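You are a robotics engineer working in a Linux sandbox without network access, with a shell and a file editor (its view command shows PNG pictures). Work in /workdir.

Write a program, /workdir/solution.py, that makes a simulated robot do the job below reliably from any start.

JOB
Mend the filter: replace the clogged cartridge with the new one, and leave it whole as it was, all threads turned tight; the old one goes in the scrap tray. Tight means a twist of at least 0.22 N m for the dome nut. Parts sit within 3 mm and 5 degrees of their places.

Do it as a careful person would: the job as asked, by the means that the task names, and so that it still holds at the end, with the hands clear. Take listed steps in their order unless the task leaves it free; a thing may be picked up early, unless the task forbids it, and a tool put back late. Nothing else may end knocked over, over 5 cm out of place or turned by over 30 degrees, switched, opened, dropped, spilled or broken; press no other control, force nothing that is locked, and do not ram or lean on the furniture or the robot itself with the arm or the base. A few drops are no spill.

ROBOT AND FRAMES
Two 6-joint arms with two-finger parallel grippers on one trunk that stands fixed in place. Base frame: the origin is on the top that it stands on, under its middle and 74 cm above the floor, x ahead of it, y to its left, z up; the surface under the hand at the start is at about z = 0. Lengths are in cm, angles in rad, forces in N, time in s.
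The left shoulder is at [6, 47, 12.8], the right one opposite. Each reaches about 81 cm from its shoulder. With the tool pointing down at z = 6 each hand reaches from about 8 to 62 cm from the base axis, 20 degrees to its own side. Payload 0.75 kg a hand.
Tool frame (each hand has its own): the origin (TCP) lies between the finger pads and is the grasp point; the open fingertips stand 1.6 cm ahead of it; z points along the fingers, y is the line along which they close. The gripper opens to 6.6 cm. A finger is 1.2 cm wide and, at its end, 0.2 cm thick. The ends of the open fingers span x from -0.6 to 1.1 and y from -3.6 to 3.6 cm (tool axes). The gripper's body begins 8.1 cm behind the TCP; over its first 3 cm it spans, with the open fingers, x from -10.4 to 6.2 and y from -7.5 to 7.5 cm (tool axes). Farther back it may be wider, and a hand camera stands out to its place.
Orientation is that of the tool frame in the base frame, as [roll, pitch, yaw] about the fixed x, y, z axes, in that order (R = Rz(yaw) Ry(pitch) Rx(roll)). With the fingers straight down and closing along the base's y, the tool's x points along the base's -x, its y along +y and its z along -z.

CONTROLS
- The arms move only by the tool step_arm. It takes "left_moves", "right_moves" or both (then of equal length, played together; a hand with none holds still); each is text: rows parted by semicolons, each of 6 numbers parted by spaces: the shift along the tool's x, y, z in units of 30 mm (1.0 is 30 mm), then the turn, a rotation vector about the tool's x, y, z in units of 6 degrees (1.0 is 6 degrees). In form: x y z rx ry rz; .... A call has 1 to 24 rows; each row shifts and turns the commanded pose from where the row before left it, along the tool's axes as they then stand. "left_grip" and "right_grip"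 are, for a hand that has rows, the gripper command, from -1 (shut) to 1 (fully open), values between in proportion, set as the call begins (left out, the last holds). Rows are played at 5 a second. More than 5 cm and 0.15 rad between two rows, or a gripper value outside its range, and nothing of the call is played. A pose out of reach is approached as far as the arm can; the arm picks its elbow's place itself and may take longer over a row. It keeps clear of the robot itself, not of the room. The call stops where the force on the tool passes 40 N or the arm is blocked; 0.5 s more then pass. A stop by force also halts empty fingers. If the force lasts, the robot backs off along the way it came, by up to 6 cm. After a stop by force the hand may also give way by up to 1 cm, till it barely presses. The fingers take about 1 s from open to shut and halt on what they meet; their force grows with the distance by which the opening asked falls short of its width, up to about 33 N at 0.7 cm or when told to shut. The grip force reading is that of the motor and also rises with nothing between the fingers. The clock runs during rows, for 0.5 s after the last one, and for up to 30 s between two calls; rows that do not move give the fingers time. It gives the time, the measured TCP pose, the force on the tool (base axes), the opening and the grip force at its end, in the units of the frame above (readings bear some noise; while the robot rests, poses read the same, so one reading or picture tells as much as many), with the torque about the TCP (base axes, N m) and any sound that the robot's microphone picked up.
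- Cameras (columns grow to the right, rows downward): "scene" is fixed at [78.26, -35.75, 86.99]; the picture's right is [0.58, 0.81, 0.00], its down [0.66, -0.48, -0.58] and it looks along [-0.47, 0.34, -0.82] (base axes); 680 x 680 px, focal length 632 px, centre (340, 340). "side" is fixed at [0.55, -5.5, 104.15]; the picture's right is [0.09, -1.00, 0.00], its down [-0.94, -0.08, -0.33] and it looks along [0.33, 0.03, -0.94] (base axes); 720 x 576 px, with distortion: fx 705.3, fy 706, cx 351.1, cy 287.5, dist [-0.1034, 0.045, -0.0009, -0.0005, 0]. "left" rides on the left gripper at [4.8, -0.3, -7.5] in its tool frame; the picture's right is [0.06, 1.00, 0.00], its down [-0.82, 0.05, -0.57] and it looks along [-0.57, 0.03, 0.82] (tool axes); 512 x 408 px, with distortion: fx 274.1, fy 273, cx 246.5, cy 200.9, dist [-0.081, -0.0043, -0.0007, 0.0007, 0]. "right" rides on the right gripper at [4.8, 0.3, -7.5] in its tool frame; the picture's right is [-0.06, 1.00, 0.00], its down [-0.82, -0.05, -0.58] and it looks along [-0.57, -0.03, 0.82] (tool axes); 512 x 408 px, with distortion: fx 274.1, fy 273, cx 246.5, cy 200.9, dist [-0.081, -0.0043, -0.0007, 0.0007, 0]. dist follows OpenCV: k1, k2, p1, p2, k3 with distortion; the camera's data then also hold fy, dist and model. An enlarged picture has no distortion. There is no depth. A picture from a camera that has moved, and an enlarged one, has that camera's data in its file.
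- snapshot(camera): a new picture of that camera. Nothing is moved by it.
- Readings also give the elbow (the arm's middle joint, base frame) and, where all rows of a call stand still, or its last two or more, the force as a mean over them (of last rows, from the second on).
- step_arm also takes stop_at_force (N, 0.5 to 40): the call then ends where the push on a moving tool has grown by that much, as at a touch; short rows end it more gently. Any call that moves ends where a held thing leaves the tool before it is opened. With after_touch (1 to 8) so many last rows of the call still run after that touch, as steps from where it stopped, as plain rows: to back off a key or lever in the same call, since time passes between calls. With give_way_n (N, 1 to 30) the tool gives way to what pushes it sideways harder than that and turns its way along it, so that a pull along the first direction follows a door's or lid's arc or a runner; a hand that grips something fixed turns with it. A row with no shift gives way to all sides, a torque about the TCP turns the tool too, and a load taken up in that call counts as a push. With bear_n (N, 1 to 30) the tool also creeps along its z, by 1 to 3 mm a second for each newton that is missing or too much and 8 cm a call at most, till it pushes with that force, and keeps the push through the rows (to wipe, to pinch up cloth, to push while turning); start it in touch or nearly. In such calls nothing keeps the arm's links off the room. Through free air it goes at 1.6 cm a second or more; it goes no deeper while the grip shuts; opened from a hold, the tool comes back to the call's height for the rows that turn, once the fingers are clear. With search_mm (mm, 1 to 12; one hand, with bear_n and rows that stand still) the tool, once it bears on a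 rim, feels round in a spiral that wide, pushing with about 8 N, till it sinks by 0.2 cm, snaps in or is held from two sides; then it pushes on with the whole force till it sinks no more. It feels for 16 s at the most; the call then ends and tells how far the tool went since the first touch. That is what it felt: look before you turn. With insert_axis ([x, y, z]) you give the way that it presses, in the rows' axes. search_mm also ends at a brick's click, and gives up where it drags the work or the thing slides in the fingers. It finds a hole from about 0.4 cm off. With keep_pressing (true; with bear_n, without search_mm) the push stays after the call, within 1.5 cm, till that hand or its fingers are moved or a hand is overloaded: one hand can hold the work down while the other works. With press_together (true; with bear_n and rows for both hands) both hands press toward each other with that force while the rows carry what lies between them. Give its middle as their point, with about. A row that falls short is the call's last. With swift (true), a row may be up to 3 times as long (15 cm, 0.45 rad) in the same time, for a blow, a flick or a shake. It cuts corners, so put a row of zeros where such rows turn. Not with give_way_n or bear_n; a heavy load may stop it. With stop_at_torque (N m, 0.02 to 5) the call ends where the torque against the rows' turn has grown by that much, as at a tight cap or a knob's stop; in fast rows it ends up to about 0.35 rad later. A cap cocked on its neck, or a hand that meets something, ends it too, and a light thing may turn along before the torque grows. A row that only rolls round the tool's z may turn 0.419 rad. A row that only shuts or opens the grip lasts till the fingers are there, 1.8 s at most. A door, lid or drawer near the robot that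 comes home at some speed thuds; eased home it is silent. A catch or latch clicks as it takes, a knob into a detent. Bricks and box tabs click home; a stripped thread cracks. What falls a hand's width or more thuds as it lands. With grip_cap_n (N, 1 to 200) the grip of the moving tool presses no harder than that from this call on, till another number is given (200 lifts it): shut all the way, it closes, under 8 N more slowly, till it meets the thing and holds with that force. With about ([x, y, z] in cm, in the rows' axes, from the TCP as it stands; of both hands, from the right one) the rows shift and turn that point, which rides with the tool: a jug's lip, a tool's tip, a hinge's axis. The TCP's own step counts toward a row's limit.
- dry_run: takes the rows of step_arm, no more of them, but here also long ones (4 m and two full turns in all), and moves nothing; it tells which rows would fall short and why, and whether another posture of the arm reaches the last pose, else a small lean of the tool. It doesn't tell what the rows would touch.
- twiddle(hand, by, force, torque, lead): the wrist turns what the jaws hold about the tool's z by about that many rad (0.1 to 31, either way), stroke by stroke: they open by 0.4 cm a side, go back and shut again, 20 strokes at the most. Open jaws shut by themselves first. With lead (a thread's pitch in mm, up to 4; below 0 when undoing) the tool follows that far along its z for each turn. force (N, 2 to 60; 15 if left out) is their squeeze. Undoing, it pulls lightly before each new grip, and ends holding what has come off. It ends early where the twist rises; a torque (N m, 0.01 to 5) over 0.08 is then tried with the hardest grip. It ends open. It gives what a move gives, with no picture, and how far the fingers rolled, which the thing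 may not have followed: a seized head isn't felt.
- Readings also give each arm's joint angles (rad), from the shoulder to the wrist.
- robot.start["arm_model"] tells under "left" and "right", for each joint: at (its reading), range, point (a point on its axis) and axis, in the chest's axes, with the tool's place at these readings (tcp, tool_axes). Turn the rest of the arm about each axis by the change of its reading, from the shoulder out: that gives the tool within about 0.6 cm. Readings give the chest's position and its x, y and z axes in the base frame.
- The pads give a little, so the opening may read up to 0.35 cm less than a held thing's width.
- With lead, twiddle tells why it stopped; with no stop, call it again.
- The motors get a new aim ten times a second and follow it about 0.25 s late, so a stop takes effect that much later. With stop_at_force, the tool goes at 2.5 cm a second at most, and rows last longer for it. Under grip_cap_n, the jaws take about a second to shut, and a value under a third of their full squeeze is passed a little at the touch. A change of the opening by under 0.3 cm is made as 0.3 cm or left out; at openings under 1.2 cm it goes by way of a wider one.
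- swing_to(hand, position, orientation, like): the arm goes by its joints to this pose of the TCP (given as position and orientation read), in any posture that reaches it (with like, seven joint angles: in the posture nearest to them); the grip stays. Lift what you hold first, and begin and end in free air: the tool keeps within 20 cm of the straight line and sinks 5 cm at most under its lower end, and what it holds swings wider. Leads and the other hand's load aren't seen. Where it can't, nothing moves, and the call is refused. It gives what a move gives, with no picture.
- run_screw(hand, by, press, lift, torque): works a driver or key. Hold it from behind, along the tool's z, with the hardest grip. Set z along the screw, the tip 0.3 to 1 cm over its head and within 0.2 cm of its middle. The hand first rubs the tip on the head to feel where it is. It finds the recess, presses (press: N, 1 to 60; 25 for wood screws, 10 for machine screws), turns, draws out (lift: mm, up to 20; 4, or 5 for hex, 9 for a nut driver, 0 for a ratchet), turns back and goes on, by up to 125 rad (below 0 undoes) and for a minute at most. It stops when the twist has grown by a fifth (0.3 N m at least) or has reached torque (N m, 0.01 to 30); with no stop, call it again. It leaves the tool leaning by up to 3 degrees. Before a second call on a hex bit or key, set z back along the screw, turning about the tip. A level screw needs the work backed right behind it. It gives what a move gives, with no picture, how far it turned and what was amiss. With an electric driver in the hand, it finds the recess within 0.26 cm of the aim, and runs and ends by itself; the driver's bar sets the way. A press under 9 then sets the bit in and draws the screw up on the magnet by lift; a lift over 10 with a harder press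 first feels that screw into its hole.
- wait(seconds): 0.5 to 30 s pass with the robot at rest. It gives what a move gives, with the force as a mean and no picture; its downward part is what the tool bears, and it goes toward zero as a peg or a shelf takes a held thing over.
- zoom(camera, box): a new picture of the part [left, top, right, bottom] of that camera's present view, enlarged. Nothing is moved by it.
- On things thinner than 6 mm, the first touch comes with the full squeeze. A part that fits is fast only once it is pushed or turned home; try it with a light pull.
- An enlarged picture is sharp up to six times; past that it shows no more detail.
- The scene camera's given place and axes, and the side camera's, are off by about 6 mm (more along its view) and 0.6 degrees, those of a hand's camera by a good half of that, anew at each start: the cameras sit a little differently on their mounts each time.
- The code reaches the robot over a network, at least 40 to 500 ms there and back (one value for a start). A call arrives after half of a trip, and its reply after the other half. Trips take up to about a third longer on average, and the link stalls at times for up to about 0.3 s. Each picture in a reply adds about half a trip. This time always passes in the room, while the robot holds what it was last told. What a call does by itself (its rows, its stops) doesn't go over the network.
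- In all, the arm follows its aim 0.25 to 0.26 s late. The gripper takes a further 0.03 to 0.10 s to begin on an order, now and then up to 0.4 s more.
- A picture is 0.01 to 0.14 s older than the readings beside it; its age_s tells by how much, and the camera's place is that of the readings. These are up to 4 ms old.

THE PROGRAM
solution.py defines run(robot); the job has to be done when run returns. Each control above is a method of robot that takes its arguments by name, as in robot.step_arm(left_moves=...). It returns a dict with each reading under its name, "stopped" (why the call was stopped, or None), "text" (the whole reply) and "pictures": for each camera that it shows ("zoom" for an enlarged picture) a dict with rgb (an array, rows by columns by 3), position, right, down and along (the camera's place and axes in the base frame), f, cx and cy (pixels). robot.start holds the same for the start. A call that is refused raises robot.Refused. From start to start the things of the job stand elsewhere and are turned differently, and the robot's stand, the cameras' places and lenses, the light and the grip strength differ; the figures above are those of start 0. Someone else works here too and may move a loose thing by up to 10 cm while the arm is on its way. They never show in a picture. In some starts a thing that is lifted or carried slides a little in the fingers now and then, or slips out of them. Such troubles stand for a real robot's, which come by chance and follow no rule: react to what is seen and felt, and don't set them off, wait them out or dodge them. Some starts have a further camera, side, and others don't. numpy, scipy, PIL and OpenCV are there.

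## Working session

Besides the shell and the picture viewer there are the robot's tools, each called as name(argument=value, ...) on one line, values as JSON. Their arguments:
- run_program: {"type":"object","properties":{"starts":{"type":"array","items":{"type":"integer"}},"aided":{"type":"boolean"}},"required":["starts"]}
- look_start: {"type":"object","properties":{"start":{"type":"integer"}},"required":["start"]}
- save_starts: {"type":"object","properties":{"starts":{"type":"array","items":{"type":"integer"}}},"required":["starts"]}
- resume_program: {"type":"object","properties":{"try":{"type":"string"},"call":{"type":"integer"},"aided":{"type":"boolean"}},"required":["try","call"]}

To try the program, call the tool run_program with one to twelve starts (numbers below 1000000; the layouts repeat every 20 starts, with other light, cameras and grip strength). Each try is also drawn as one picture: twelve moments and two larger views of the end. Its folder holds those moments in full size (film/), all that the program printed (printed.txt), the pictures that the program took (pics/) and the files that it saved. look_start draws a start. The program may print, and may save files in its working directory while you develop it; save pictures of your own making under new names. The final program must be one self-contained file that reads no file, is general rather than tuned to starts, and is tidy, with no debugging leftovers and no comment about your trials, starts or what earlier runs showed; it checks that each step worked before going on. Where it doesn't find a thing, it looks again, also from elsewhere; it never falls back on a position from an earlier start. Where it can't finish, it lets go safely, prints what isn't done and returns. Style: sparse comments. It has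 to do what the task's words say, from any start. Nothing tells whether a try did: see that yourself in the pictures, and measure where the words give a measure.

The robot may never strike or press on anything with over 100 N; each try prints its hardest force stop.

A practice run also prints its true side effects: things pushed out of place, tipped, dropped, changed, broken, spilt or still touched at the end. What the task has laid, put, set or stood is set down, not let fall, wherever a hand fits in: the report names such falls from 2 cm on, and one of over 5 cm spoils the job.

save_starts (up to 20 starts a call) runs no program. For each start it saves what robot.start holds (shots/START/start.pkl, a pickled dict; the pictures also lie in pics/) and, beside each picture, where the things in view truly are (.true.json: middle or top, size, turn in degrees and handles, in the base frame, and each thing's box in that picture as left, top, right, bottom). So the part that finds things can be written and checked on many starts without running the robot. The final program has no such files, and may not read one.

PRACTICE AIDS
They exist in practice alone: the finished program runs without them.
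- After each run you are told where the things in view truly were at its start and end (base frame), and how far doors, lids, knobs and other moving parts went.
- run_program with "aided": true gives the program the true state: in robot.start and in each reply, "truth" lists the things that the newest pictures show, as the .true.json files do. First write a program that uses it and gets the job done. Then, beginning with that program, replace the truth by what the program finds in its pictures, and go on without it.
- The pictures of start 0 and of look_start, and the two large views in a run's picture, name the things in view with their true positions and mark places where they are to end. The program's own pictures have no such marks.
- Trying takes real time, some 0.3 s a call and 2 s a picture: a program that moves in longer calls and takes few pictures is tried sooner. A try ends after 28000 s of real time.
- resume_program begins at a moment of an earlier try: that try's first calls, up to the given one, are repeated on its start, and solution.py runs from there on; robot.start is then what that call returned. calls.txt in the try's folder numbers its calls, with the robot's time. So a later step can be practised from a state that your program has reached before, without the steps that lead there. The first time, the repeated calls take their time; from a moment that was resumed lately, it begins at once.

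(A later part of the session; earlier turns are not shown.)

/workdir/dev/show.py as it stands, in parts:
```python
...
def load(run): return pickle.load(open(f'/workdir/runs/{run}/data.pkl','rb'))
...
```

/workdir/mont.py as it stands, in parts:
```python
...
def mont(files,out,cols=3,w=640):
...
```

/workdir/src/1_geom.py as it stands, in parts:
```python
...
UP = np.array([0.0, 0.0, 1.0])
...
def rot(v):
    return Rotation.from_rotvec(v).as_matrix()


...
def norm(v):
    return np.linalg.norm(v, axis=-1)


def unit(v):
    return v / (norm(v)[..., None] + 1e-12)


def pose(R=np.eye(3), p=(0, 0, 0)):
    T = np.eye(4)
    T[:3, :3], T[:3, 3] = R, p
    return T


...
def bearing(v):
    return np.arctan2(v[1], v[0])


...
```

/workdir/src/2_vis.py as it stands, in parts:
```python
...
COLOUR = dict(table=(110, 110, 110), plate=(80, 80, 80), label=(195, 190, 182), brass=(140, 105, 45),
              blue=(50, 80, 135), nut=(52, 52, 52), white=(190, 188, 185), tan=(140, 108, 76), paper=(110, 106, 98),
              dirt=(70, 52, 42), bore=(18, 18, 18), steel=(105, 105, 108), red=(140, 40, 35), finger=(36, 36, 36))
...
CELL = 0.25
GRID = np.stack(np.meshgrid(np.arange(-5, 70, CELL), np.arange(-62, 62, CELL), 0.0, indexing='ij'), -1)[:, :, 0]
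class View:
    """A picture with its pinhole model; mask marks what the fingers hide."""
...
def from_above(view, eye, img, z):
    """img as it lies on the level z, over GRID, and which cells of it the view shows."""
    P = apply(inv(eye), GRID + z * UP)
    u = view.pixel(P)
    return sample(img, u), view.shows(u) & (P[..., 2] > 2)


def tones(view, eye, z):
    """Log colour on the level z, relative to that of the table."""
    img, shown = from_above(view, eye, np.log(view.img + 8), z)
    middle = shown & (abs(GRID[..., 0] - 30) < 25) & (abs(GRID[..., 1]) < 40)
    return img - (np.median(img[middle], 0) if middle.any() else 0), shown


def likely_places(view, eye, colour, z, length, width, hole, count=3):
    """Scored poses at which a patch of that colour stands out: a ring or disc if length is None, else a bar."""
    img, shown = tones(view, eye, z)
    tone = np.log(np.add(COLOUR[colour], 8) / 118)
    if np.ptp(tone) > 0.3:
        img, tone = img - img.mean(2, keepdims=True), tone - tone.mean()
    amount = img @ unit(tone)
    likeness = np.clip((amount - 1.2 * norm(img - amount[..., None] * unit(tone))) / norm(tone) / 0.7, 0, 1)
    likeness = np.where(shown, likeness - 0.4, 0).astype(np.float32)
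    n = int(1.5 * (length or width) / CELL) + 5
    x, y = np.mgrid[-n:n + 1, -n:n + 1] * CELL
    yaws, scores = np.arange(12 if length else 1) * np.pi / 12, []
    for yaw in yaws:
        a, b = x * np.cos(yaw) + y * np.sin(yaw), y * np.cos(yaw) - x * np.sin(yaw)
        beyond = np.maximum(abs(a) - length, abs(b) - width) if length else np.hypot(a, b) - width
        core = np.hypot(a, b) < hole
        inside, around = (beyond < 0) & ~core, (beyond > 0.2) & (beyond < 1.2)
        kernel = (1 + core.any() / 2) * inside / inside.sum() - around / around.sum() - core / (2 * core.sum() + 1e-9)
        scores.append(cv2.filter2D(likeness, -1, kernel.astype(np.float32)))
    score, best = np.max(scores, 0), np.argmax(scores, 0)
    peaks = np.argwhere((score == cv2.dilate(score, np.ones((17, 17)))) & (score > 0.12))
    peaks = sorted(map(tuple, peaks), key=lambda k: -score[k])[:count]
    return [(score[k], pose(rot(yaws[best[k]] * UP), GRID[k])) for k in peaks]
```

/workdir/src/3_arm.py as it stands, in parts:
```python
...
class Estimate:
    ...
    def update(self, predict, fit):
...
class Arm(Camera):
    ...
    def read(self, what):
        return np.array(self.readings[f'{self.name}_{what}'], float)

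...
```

View /workdir/my/a2.png

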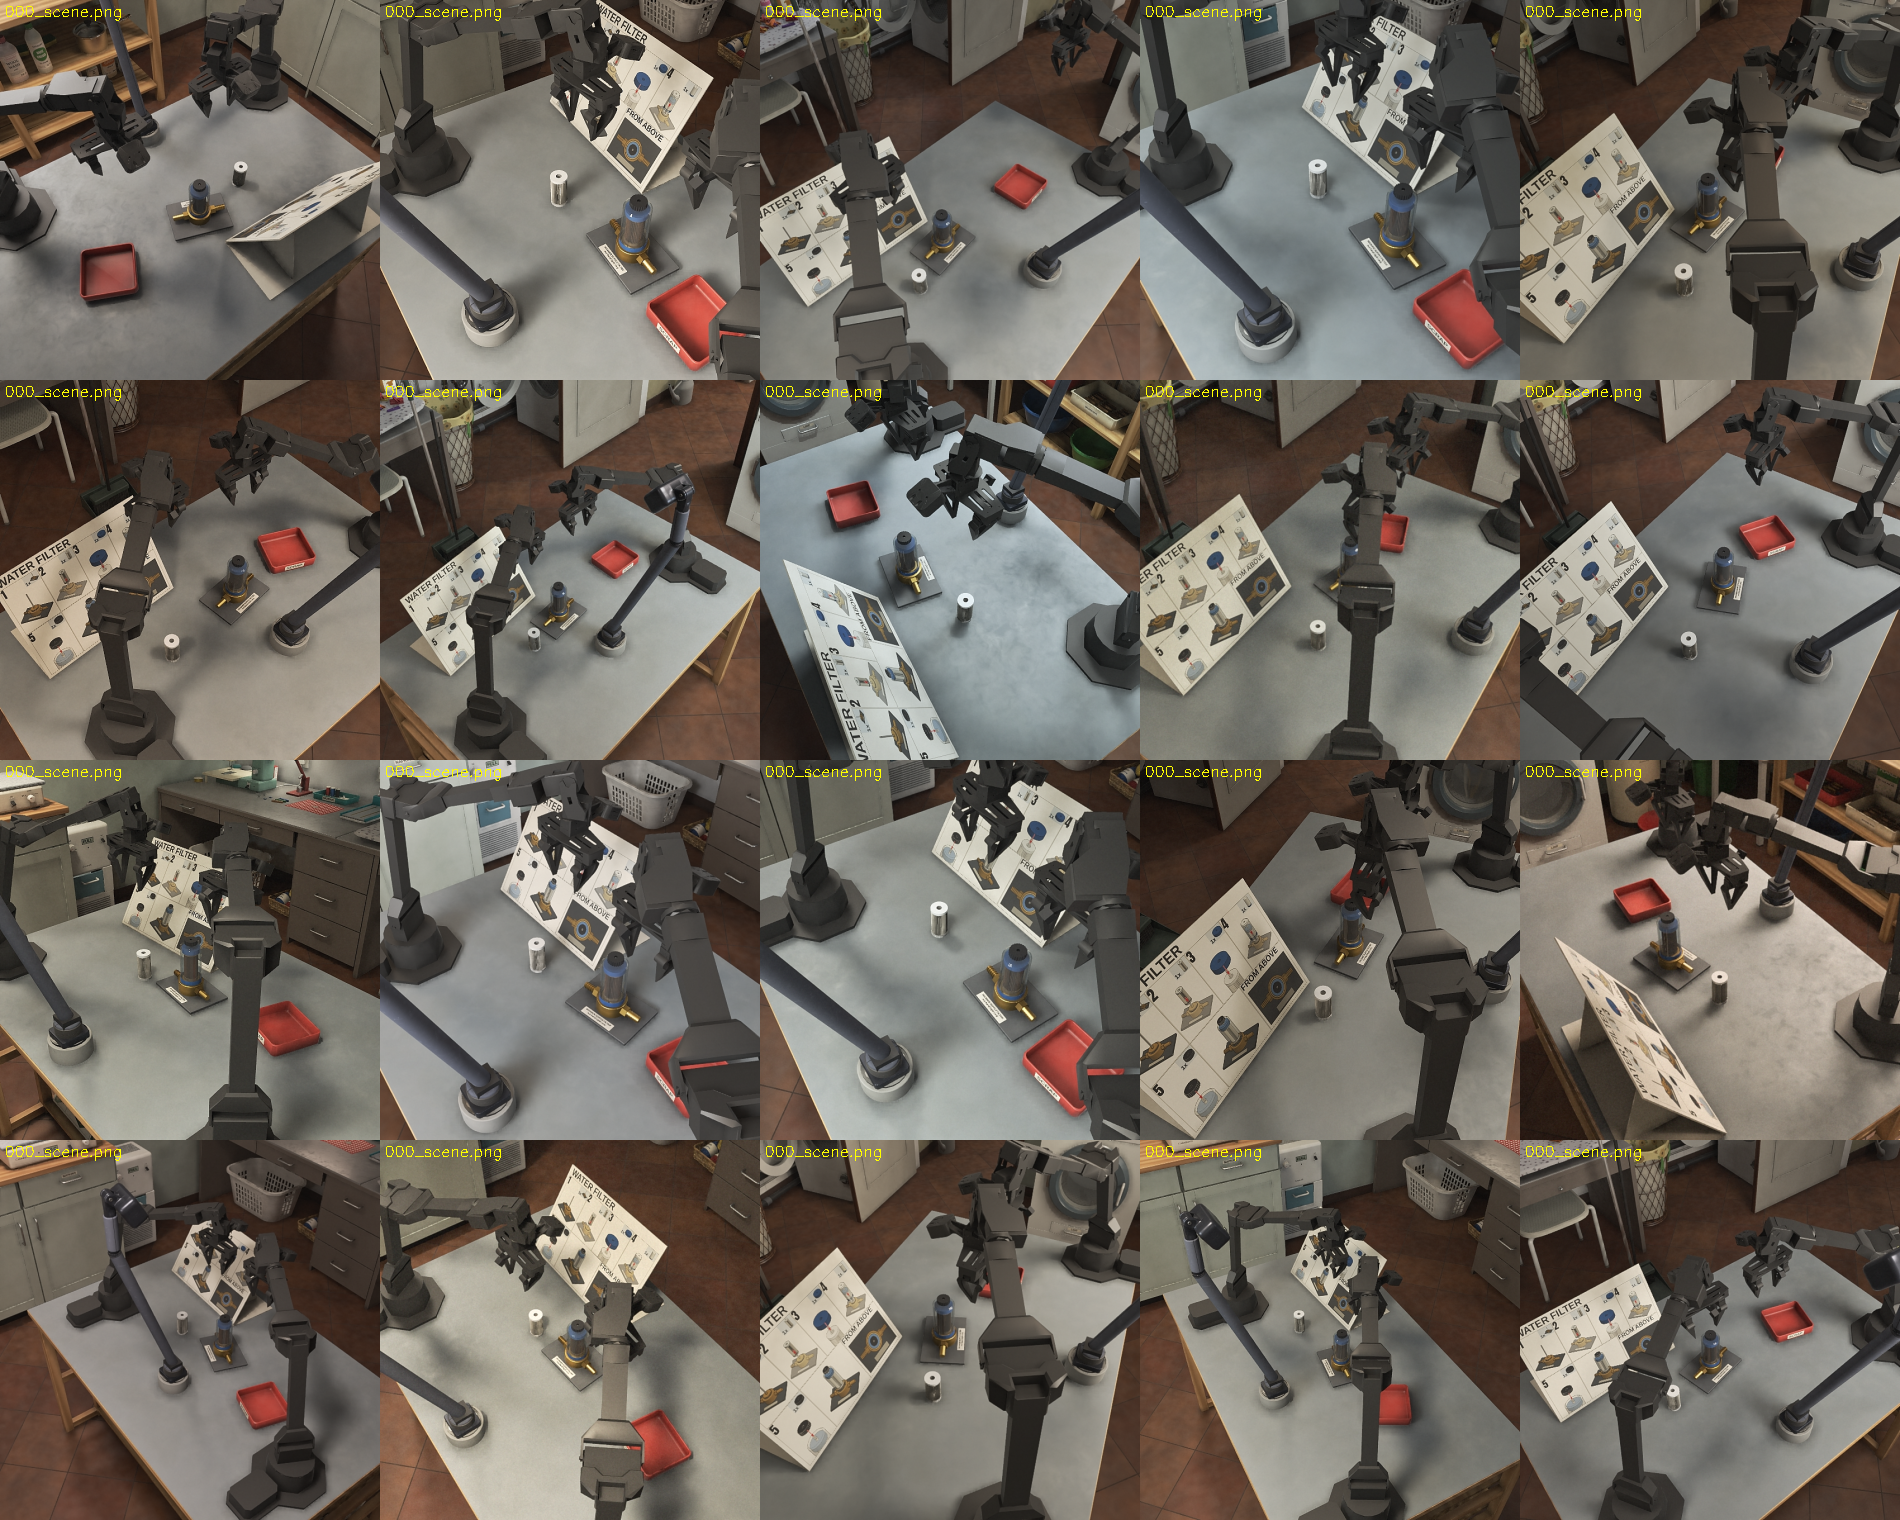

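```bash
cd /workdir && python3 - <<'EOF'
s=open('src/2_vis.py').read()
old=s[s.index("def likely_places("):]
new='''class Patch:
    """Level patch of one colour, for a first find: a bar of those half sizes, or a disc if it has no length."""

    def __init__(self, colour, z, width, length=0.0, hole=0.0, aside=0.0):
        self.tone = np.log(np.add(COLOUR[colour], 8) / np.add(COLOUR['table'], 8))
        self.z, self.width, self.length, self.hole, self.aside = z, width, length, hole, aside

    def scores(self, view, eye, yaws):
        (img, shown), tone = tones(view, eye, self.z), self.tone
        if np.ptp(tone) > 0.3:
            img, tone = img - img.mean(2, keepdims=True), tone - tone.mean()
        amount = img @ unit(tone)
        likeness = np.clip((amount - norm(img - amount[..., None] * unit(tone))) / norm(tone) / 0.6, 0, 1)
        likeness = np.where(shown, likeness - 0.3, 0).astype(np.float32)
        return np.array([cv2.filter2D(likeness, -1, self.kernel(yaw)) for yaw in yaws[:None if self.length else 1]])

    def kernel(self, yaw):
        n = int((np.hypot(self.length, self.width + abs(self.aside)) + 1.5) / CELL)
        x, y = np.mgrid[-n:n + 1, -n:n + 1] * CELL
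        a, b = x * np.cos(yaw) + y * np.sin(yaw), y * np.cos(yaw) - x * np.sin(yaw) - self.aside
        beyond = np.maximum(abs(a) - self.length, abs(b) - self.width) if self.length else np.hypot(a, b) - self.width
        core = np.hypot(a, b) < self.hole
        inside, around = (beyond < 0) & ~core, (beyond > 0.2) & (beyond < 1.2)
        outside = around / around.sum() + core / (2 * core.sum() + 1e-9)
        return (inside / inside.sum() - outside / outside.sum()).astype(np.float32)


def likely_places(view, eye, patches):
    """The three poses on the table at which the patches stand out best, with their scores."""
    yaws = np.arange(24) * np.pi / 12
    scores = sum(patch.scores(view, eye, yaws) for patch in patches) / len(patches)
    score, best = scores.max(0), scores.argmax(0)
    peaks = np.argwhere((score == cv2.dilate(score, np.ones((17, 17)))) & (score > 0.2))
    peaks = sorted(map(tuple, peaks), key=lambda k: -score[k])[:3]
    return [(score[k], pose(rot(yaws[best[k]] * UP), GRID[k])) for k in peaks]
'''
open('src/2_vis.py','w').write(s.replace(old,new+'\n\n'))
EOF
cat > dev/o1.py <<'EOF'
import sys,glob,pickle,time
exec(open('/workdir/src/1_geom.py').read()); exec(open('/workdir/src/2_vis.py').read())
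np.set_printoptions(precision=1,suppress=True,linewidth=200)
P={'filter head':[Patch('brass', 2.4, 1.1,7.8),Patch('brass',2.4,3.6),Patch('label',0.8,0.9,4,aside=-4.75),Patch('plate',0.6,6,8.5)],
 'scrap tray':[Patch('red', 3.5, 6.7, 6.7),Patch('red', 0, 6.5, 6.5)],'new cartridge':[Patch('white', 8, 1.9, hole=0.55)]}
for r in sorted(glob.glob('/workdir/runs/%s*/data.pkl'%sys.argv[1])):
    d=pickle.load(open(r,'rb')); T={}
    for v in d['views']: T.update(v['truth'])
    print(r)
    for i,v in enumerate(d['views']):
        if v['cam'] in('left','right') and v['pic']['f']>400: continue
        view=View(v['pic']); view.mask=v['mask']; s='  v%-2d %-5s'%(i,v['cam']); t=time.time()
        for n,p in P.items():
            L=likely_places(view,view.place,p); e=[norm((q[:3,3]-T[n]['centre'])[:2]) for _,q in L]
            s+=' | '+' '.join(('[%.2f %.1f %d]'%(a,b,np.degrees(bearing(q[:3,0]))) if b<6 else '%.2f'%a) for (a,q),b in zip(L,e)).ljust(28)
        print(s,'%.1f'%(time.time()-t))
EOF
python3 dev/o1.py 012
```

```text
/workdir/runs/012_start0/data.pkl
  v0  side  | [0.34 0.5 -105] 0.32 0.20    | [0.63 0.5 59]                | [0.90 0.3 0] 0.39 0.37       1.0
  v1  scene | [0.26 0.9 -105] [0.26 3.1 -150] [0.21 5.1 89] | [0.46 1.8 59]                | [0.94 1.2 0] 0.42 0.36       1.0
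  v2  left  | 0.27 0.27 0.24               |                              | 0.37 0.34 0.34               1.0
  v4  left  | [0.34 2.7 -105] 0.26 0.23    | [0.49 3.7 59]                | [0.93 2.3 0] 0.39 0.35       1.0
  v10 left  | [0.27 3.8 -105] 0.25 0.22    | 0.20                         | [0.89 2.7 0] 0.36 0.31       0.9
  v11 right | 0.27 0.21 0.20               | [0.59 2.5 59]                | 0.45 0.33 0.32               0.9
  v13 right | [0.34 3.0 -105] 0.23 0.21    | [0.49 4.8 59]                | [0.72 5.9 0] 0.41 0.40       0.9
  v19 right | [0.33 3.1 -105] 0.29         |                              | [0.68 5.5 0] 0.39 0.36       1.0
/workdir/runs/012_start10/data.pkl
  v0  side  | [0.30 1.1 -90]               | [0.43 0.4 0]                 | [0.80 0.5 0] 0.37 0.35       1.0
  v1  scene | [0.35 1.7 -90] 0.24 0.24     | [0.59 1.9 0] [0.47 4.4 0]    | [0.86 1.5 0] 0.43 0.41       0.9
  v2  left  | 0.23 0.22 0.20               |                              | [0.90 1.5 0] 0.46 0.38       0.9
  v4  left  | [0.36 4.3 -75] 0.32          | 0.65                         | [0.88 2.3 0] 0.37 0.33       0.9
  v10 left  | [0.29 4.1 -90] 0.26 0.26     | 0.60                         | 0.33 0.30 0.29               0.9
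  v11 right |                              | [0.61 2.0 0]                 | 0.38 0.31 0.25               0.9
  v13 right | [0.39 2.6 -90] 0.29 0.23     | [0.67 1.3 0]                 | [0.64 3.3 0] 0.38 0.33       0.9
  v19 right | [0.36 2.6 -90] 0.22 0.21     | [0.54 0.9 15]                | 0.43 0.38 [0.34 3.4 0]       0.9
/workdir/runs/012_start16/data.pkl
  v0  side  | [0.28 2.6 -105] 0.21         | [0.50 1.6 15] 0.29           | [0.81 0.9 0] 0.47 0.38       0.9
  v1  scene | 0.23 0.21 0.21               | [0.64 0.2 15] [0.51 4.3 15]  | [0.83 0.3 0] 0.38 0.34       0.9
  v2  left  | 0.27 0.26 0.26               |                              | 0.36 0.36 0.35               0.9
  v4  left  | [0.34 3.0 -105] 0.26 0.25    | [0.57 3.7 15] 0.41           | [0.92 2.4 0] 0.39 0.38       1.0
  v10 left  | [0.30 3.1 -105] 0.28 0.25    | [0.52 5.3 15]                | 0.40 0.40 0.34               1.0
  v11 right | 0.20                         | [0.53 1.9 15]                | 0.45 0.28 0.23               1.0
  v13 right | [0.36 1.3 -105] 0.24         | [0.55 0.4 29]                | [0.78 1.8 0] 0.47 0.42       1.0
  v19 right | [0.34 1.1 -105]              | [0.49 5.0 15]                | 0.35 0.26 0.26               1.0
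/workdir/runs/012_start3/data.pkl
  v0  side  | [0.31 0.5 -90]               | [0.50 0.5 75]                | [0.85 0.3 0] 0.36 0.35       1.0
  v1  scene | 0.25 0.21 0.20               | [0.53 1.1 75] [0.44 4.8 75]  | 0.36 0.33 0.33               1.0
  v2  left  | 0.26 0.25 0.23               | [0.29 4.3 29] 0.28           | 0.37 0.35 0.35               1.0
  v4  left  | [0.36 0.4 -90] 0.26 0.26     | [0.52 0.6 0]                 | [0.96 1.0 0] [0.37 5.1 0] 0.35 1.0
  v12 left  | [0.33 2.3 -90] 0.26 0.25     | [0.42 5.0 0]                 | [0.39 3.3 0] 0.32 0.32       1.0
  v13 right |                              | [0.43 2.0 59]                | 0.40 0.24 0.24               0.9
  v15 right | [0.34 2.2 -105] 0.30 0.23    | [0.67 2.3 75] 0.21           | [0.69 1.8 0] 0.36 [0.35 5.9 0] 0.9
  v21 right | [0.36 3.5 -105]              | [0.52 1.1 75] 0.20           | 0.45 0.27 0.27               0.9
```

```bash
cd /workdir && python3 - <<'EOF'
s=open('src/2_vis.py').read()
s=s.replace("scores = sum(patch.scores(view, eye, yaws) for patch in patches) / len(patches)","scores = np.exp(sum(np.log(np.maximum(patch.scores(view, eye, yaws), 0.02)) for patch in patches) / len(patches))").replace("(score > 0.2))","(score > 0.13))")
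open('src/2_vis.py','w').write(s)
EOF
python3 dev/o1.py 012 | cut -c1-60
```

```text
/workdir/runs/012_start0/data.pkl
  v0  side  | [0.28 0.5 -105] 0.26 [0.20 4.7 -90] | [0.60 0.
  v1  scene | [0.26 0.9 -105] [0.25 3.1 -150] [0.14 5.1 89] 
  v2  left  | 0.25 0.19 0.18               | 0.13           
  v4  left  | [0.30 2.8 -105] 0.19 0.17    | [0.48 3.7 59] 0
  v10 left  | [0.24 4.0 -105] [0.19 5.8 -90] 0.19 | 0.20 0.1
  v11 right | 0.19 0.17                    | [0.57 2.3 59] 0
  v13 right | [0.32 2.5 -105] 0.16 0.14    | [0.49 4.8 59] 0
  v19 right | [0.31 2.7 -105] 0.22         | 0.17 0.14      
/workdir/runs/012_start10/data.pkl
  v0  side  | [0.29 1.1 -90]               | [0.40 0.3 0]   
  v1  scene | [0.31 1.7 -90] 0.18 [0.16 5.2 -105] | [0.58 1.
  v2  left  | 0.21 0.17 0.14               | 0.13           
  v4  left  | [0.32 4.5 -75] 0.26 0.17     | 0.65 0.14 0.13 
  v10 left  | [0.22 4.2 -75] 0.19 [0.19 2.1 -90] | 0.59 0.18
  v11 right |                              | [0.60 2.0 0] 0.
  v13 right | [0.33 3.1 -90] 0.20 0.17     | [0.65 1.6 0] 0.
  v19 right | [0.31 2.8 -90]               | [0.54 0.9 15] 0
/workdir/runs/012_start16/data.pkl
  v0  side  | [0.27 2.6 -105]              | [0.50 1.4 15] 0
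  v1  scene | 0.20 0.18 0.17               | [0.64 0.2 15] [
  v2  left  | 0.19 0.17 0.17               | 0.14 0.14 0.13 
  v4  left  | [0.32 2.4 -105] 0.18 0.17    | [0.57 3.5 15] 0
  v10 left  | [0.25 3.3 -105] 0.17 0.17    | [0.51 5.1 15] 0
  v11 right | 0.13                         | [0.53 1.9 15] 0
  v13 right | [0.30 1.6 -105] 0.15         | [0.54 0.1 29] 0
  v19 right | [0.28 1.2 -105]              | [0.49 5.0 15] 0
/workdir/runs/012_start3/data.pkl
  v0  side  | [0.30 0.5 -90] [0.13 4.5 105] | [0.47 0.3 75] 
  v1  scene | 0.20 0.18 0.17               | [0.49 1.1 0] [0
  v2  left  | 0.24 0.18 0.17               | [0.29 4.3 29] 0
  v4  left  | [0.33 0.8 -90] 0.23 0.18     | [0.50 0.6 0] 0.
  v12 left  | [0.30 2.6 -90] 0.18 [0.15 3.4 -120] | [0.42 5.
  v13 right |                              | [0.43 2.0 59] 0
  v15 right | [0.30 2.5 -90] 0.19 0.17     | [0.65 2.0 75] 0
  v21 right | [0.33 3.6 -90] [0.16 3.1 -90] | [0.52 1.1 75] 
```

```bash
cd /workdir && cat >> src/2_vis.py <<'EOF'
def bare_table(view, eye):
    """The cells of GRID that lie within a wide, plain stretch of the table."""
    img, shown = tones(view, eye, 0)
    grey = img.mean(2).astype(np.float32)
    plain = cv2.morphologyEx(cv2.blur(grey, (2, 2)), cv2.MORPH_GRADIENT, np.ones((3, 3))) < 0.15
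    plain &= shown & (norm(img - grey[..., None]) < 0.15) & (abs(grey) < 0.8)
    wide = cv2.getStructuringElement(cv2.MORPH_ELLIPSE, (27, 27))
    return cv2.morphologyEx(plain.astype(np.uint8), cv2.MORPH_OPEN, wide, borderValue=0)


EOF
cat > dev/o2.py <<'EOF'
import sys,glob,pickle,time
sys.path.insert(0,'/workdir'); from mont import mont
exec(open('/workdir/src/1_geom.py').read()); exec(open('/workdir/src/2_vis.py').read())
ims=[]
for r in sorted(glob.glob('/workdir/runs/%s*/data.pkl'%sys.argv[1])):
    d=pickle.load(open(r,'rb')); T={}
    for i,v in enumerate(d['views']):
        if v['cam'] in('left','right') and v['pic']['f']>400: continue
        view=View(v['pic']); view.mask=v['mask']
        img,sh=from_above(view,view.place,view.img,0); img=(img*sh[...,None]).astype(np.uint8)[:,:,::-1].copy()
        b=bare_table(view,view.place); img[b>0,1]=np.minimum(img[b>0,1].astype(int)+50,255)
        ims.append(np.rot90(img[::-1,::-1]).copy())
mont(ims,'/workdir/my/a3.png',8,230)
EOF
python3 dev/o2.py 012
```

```text
(no output)
```

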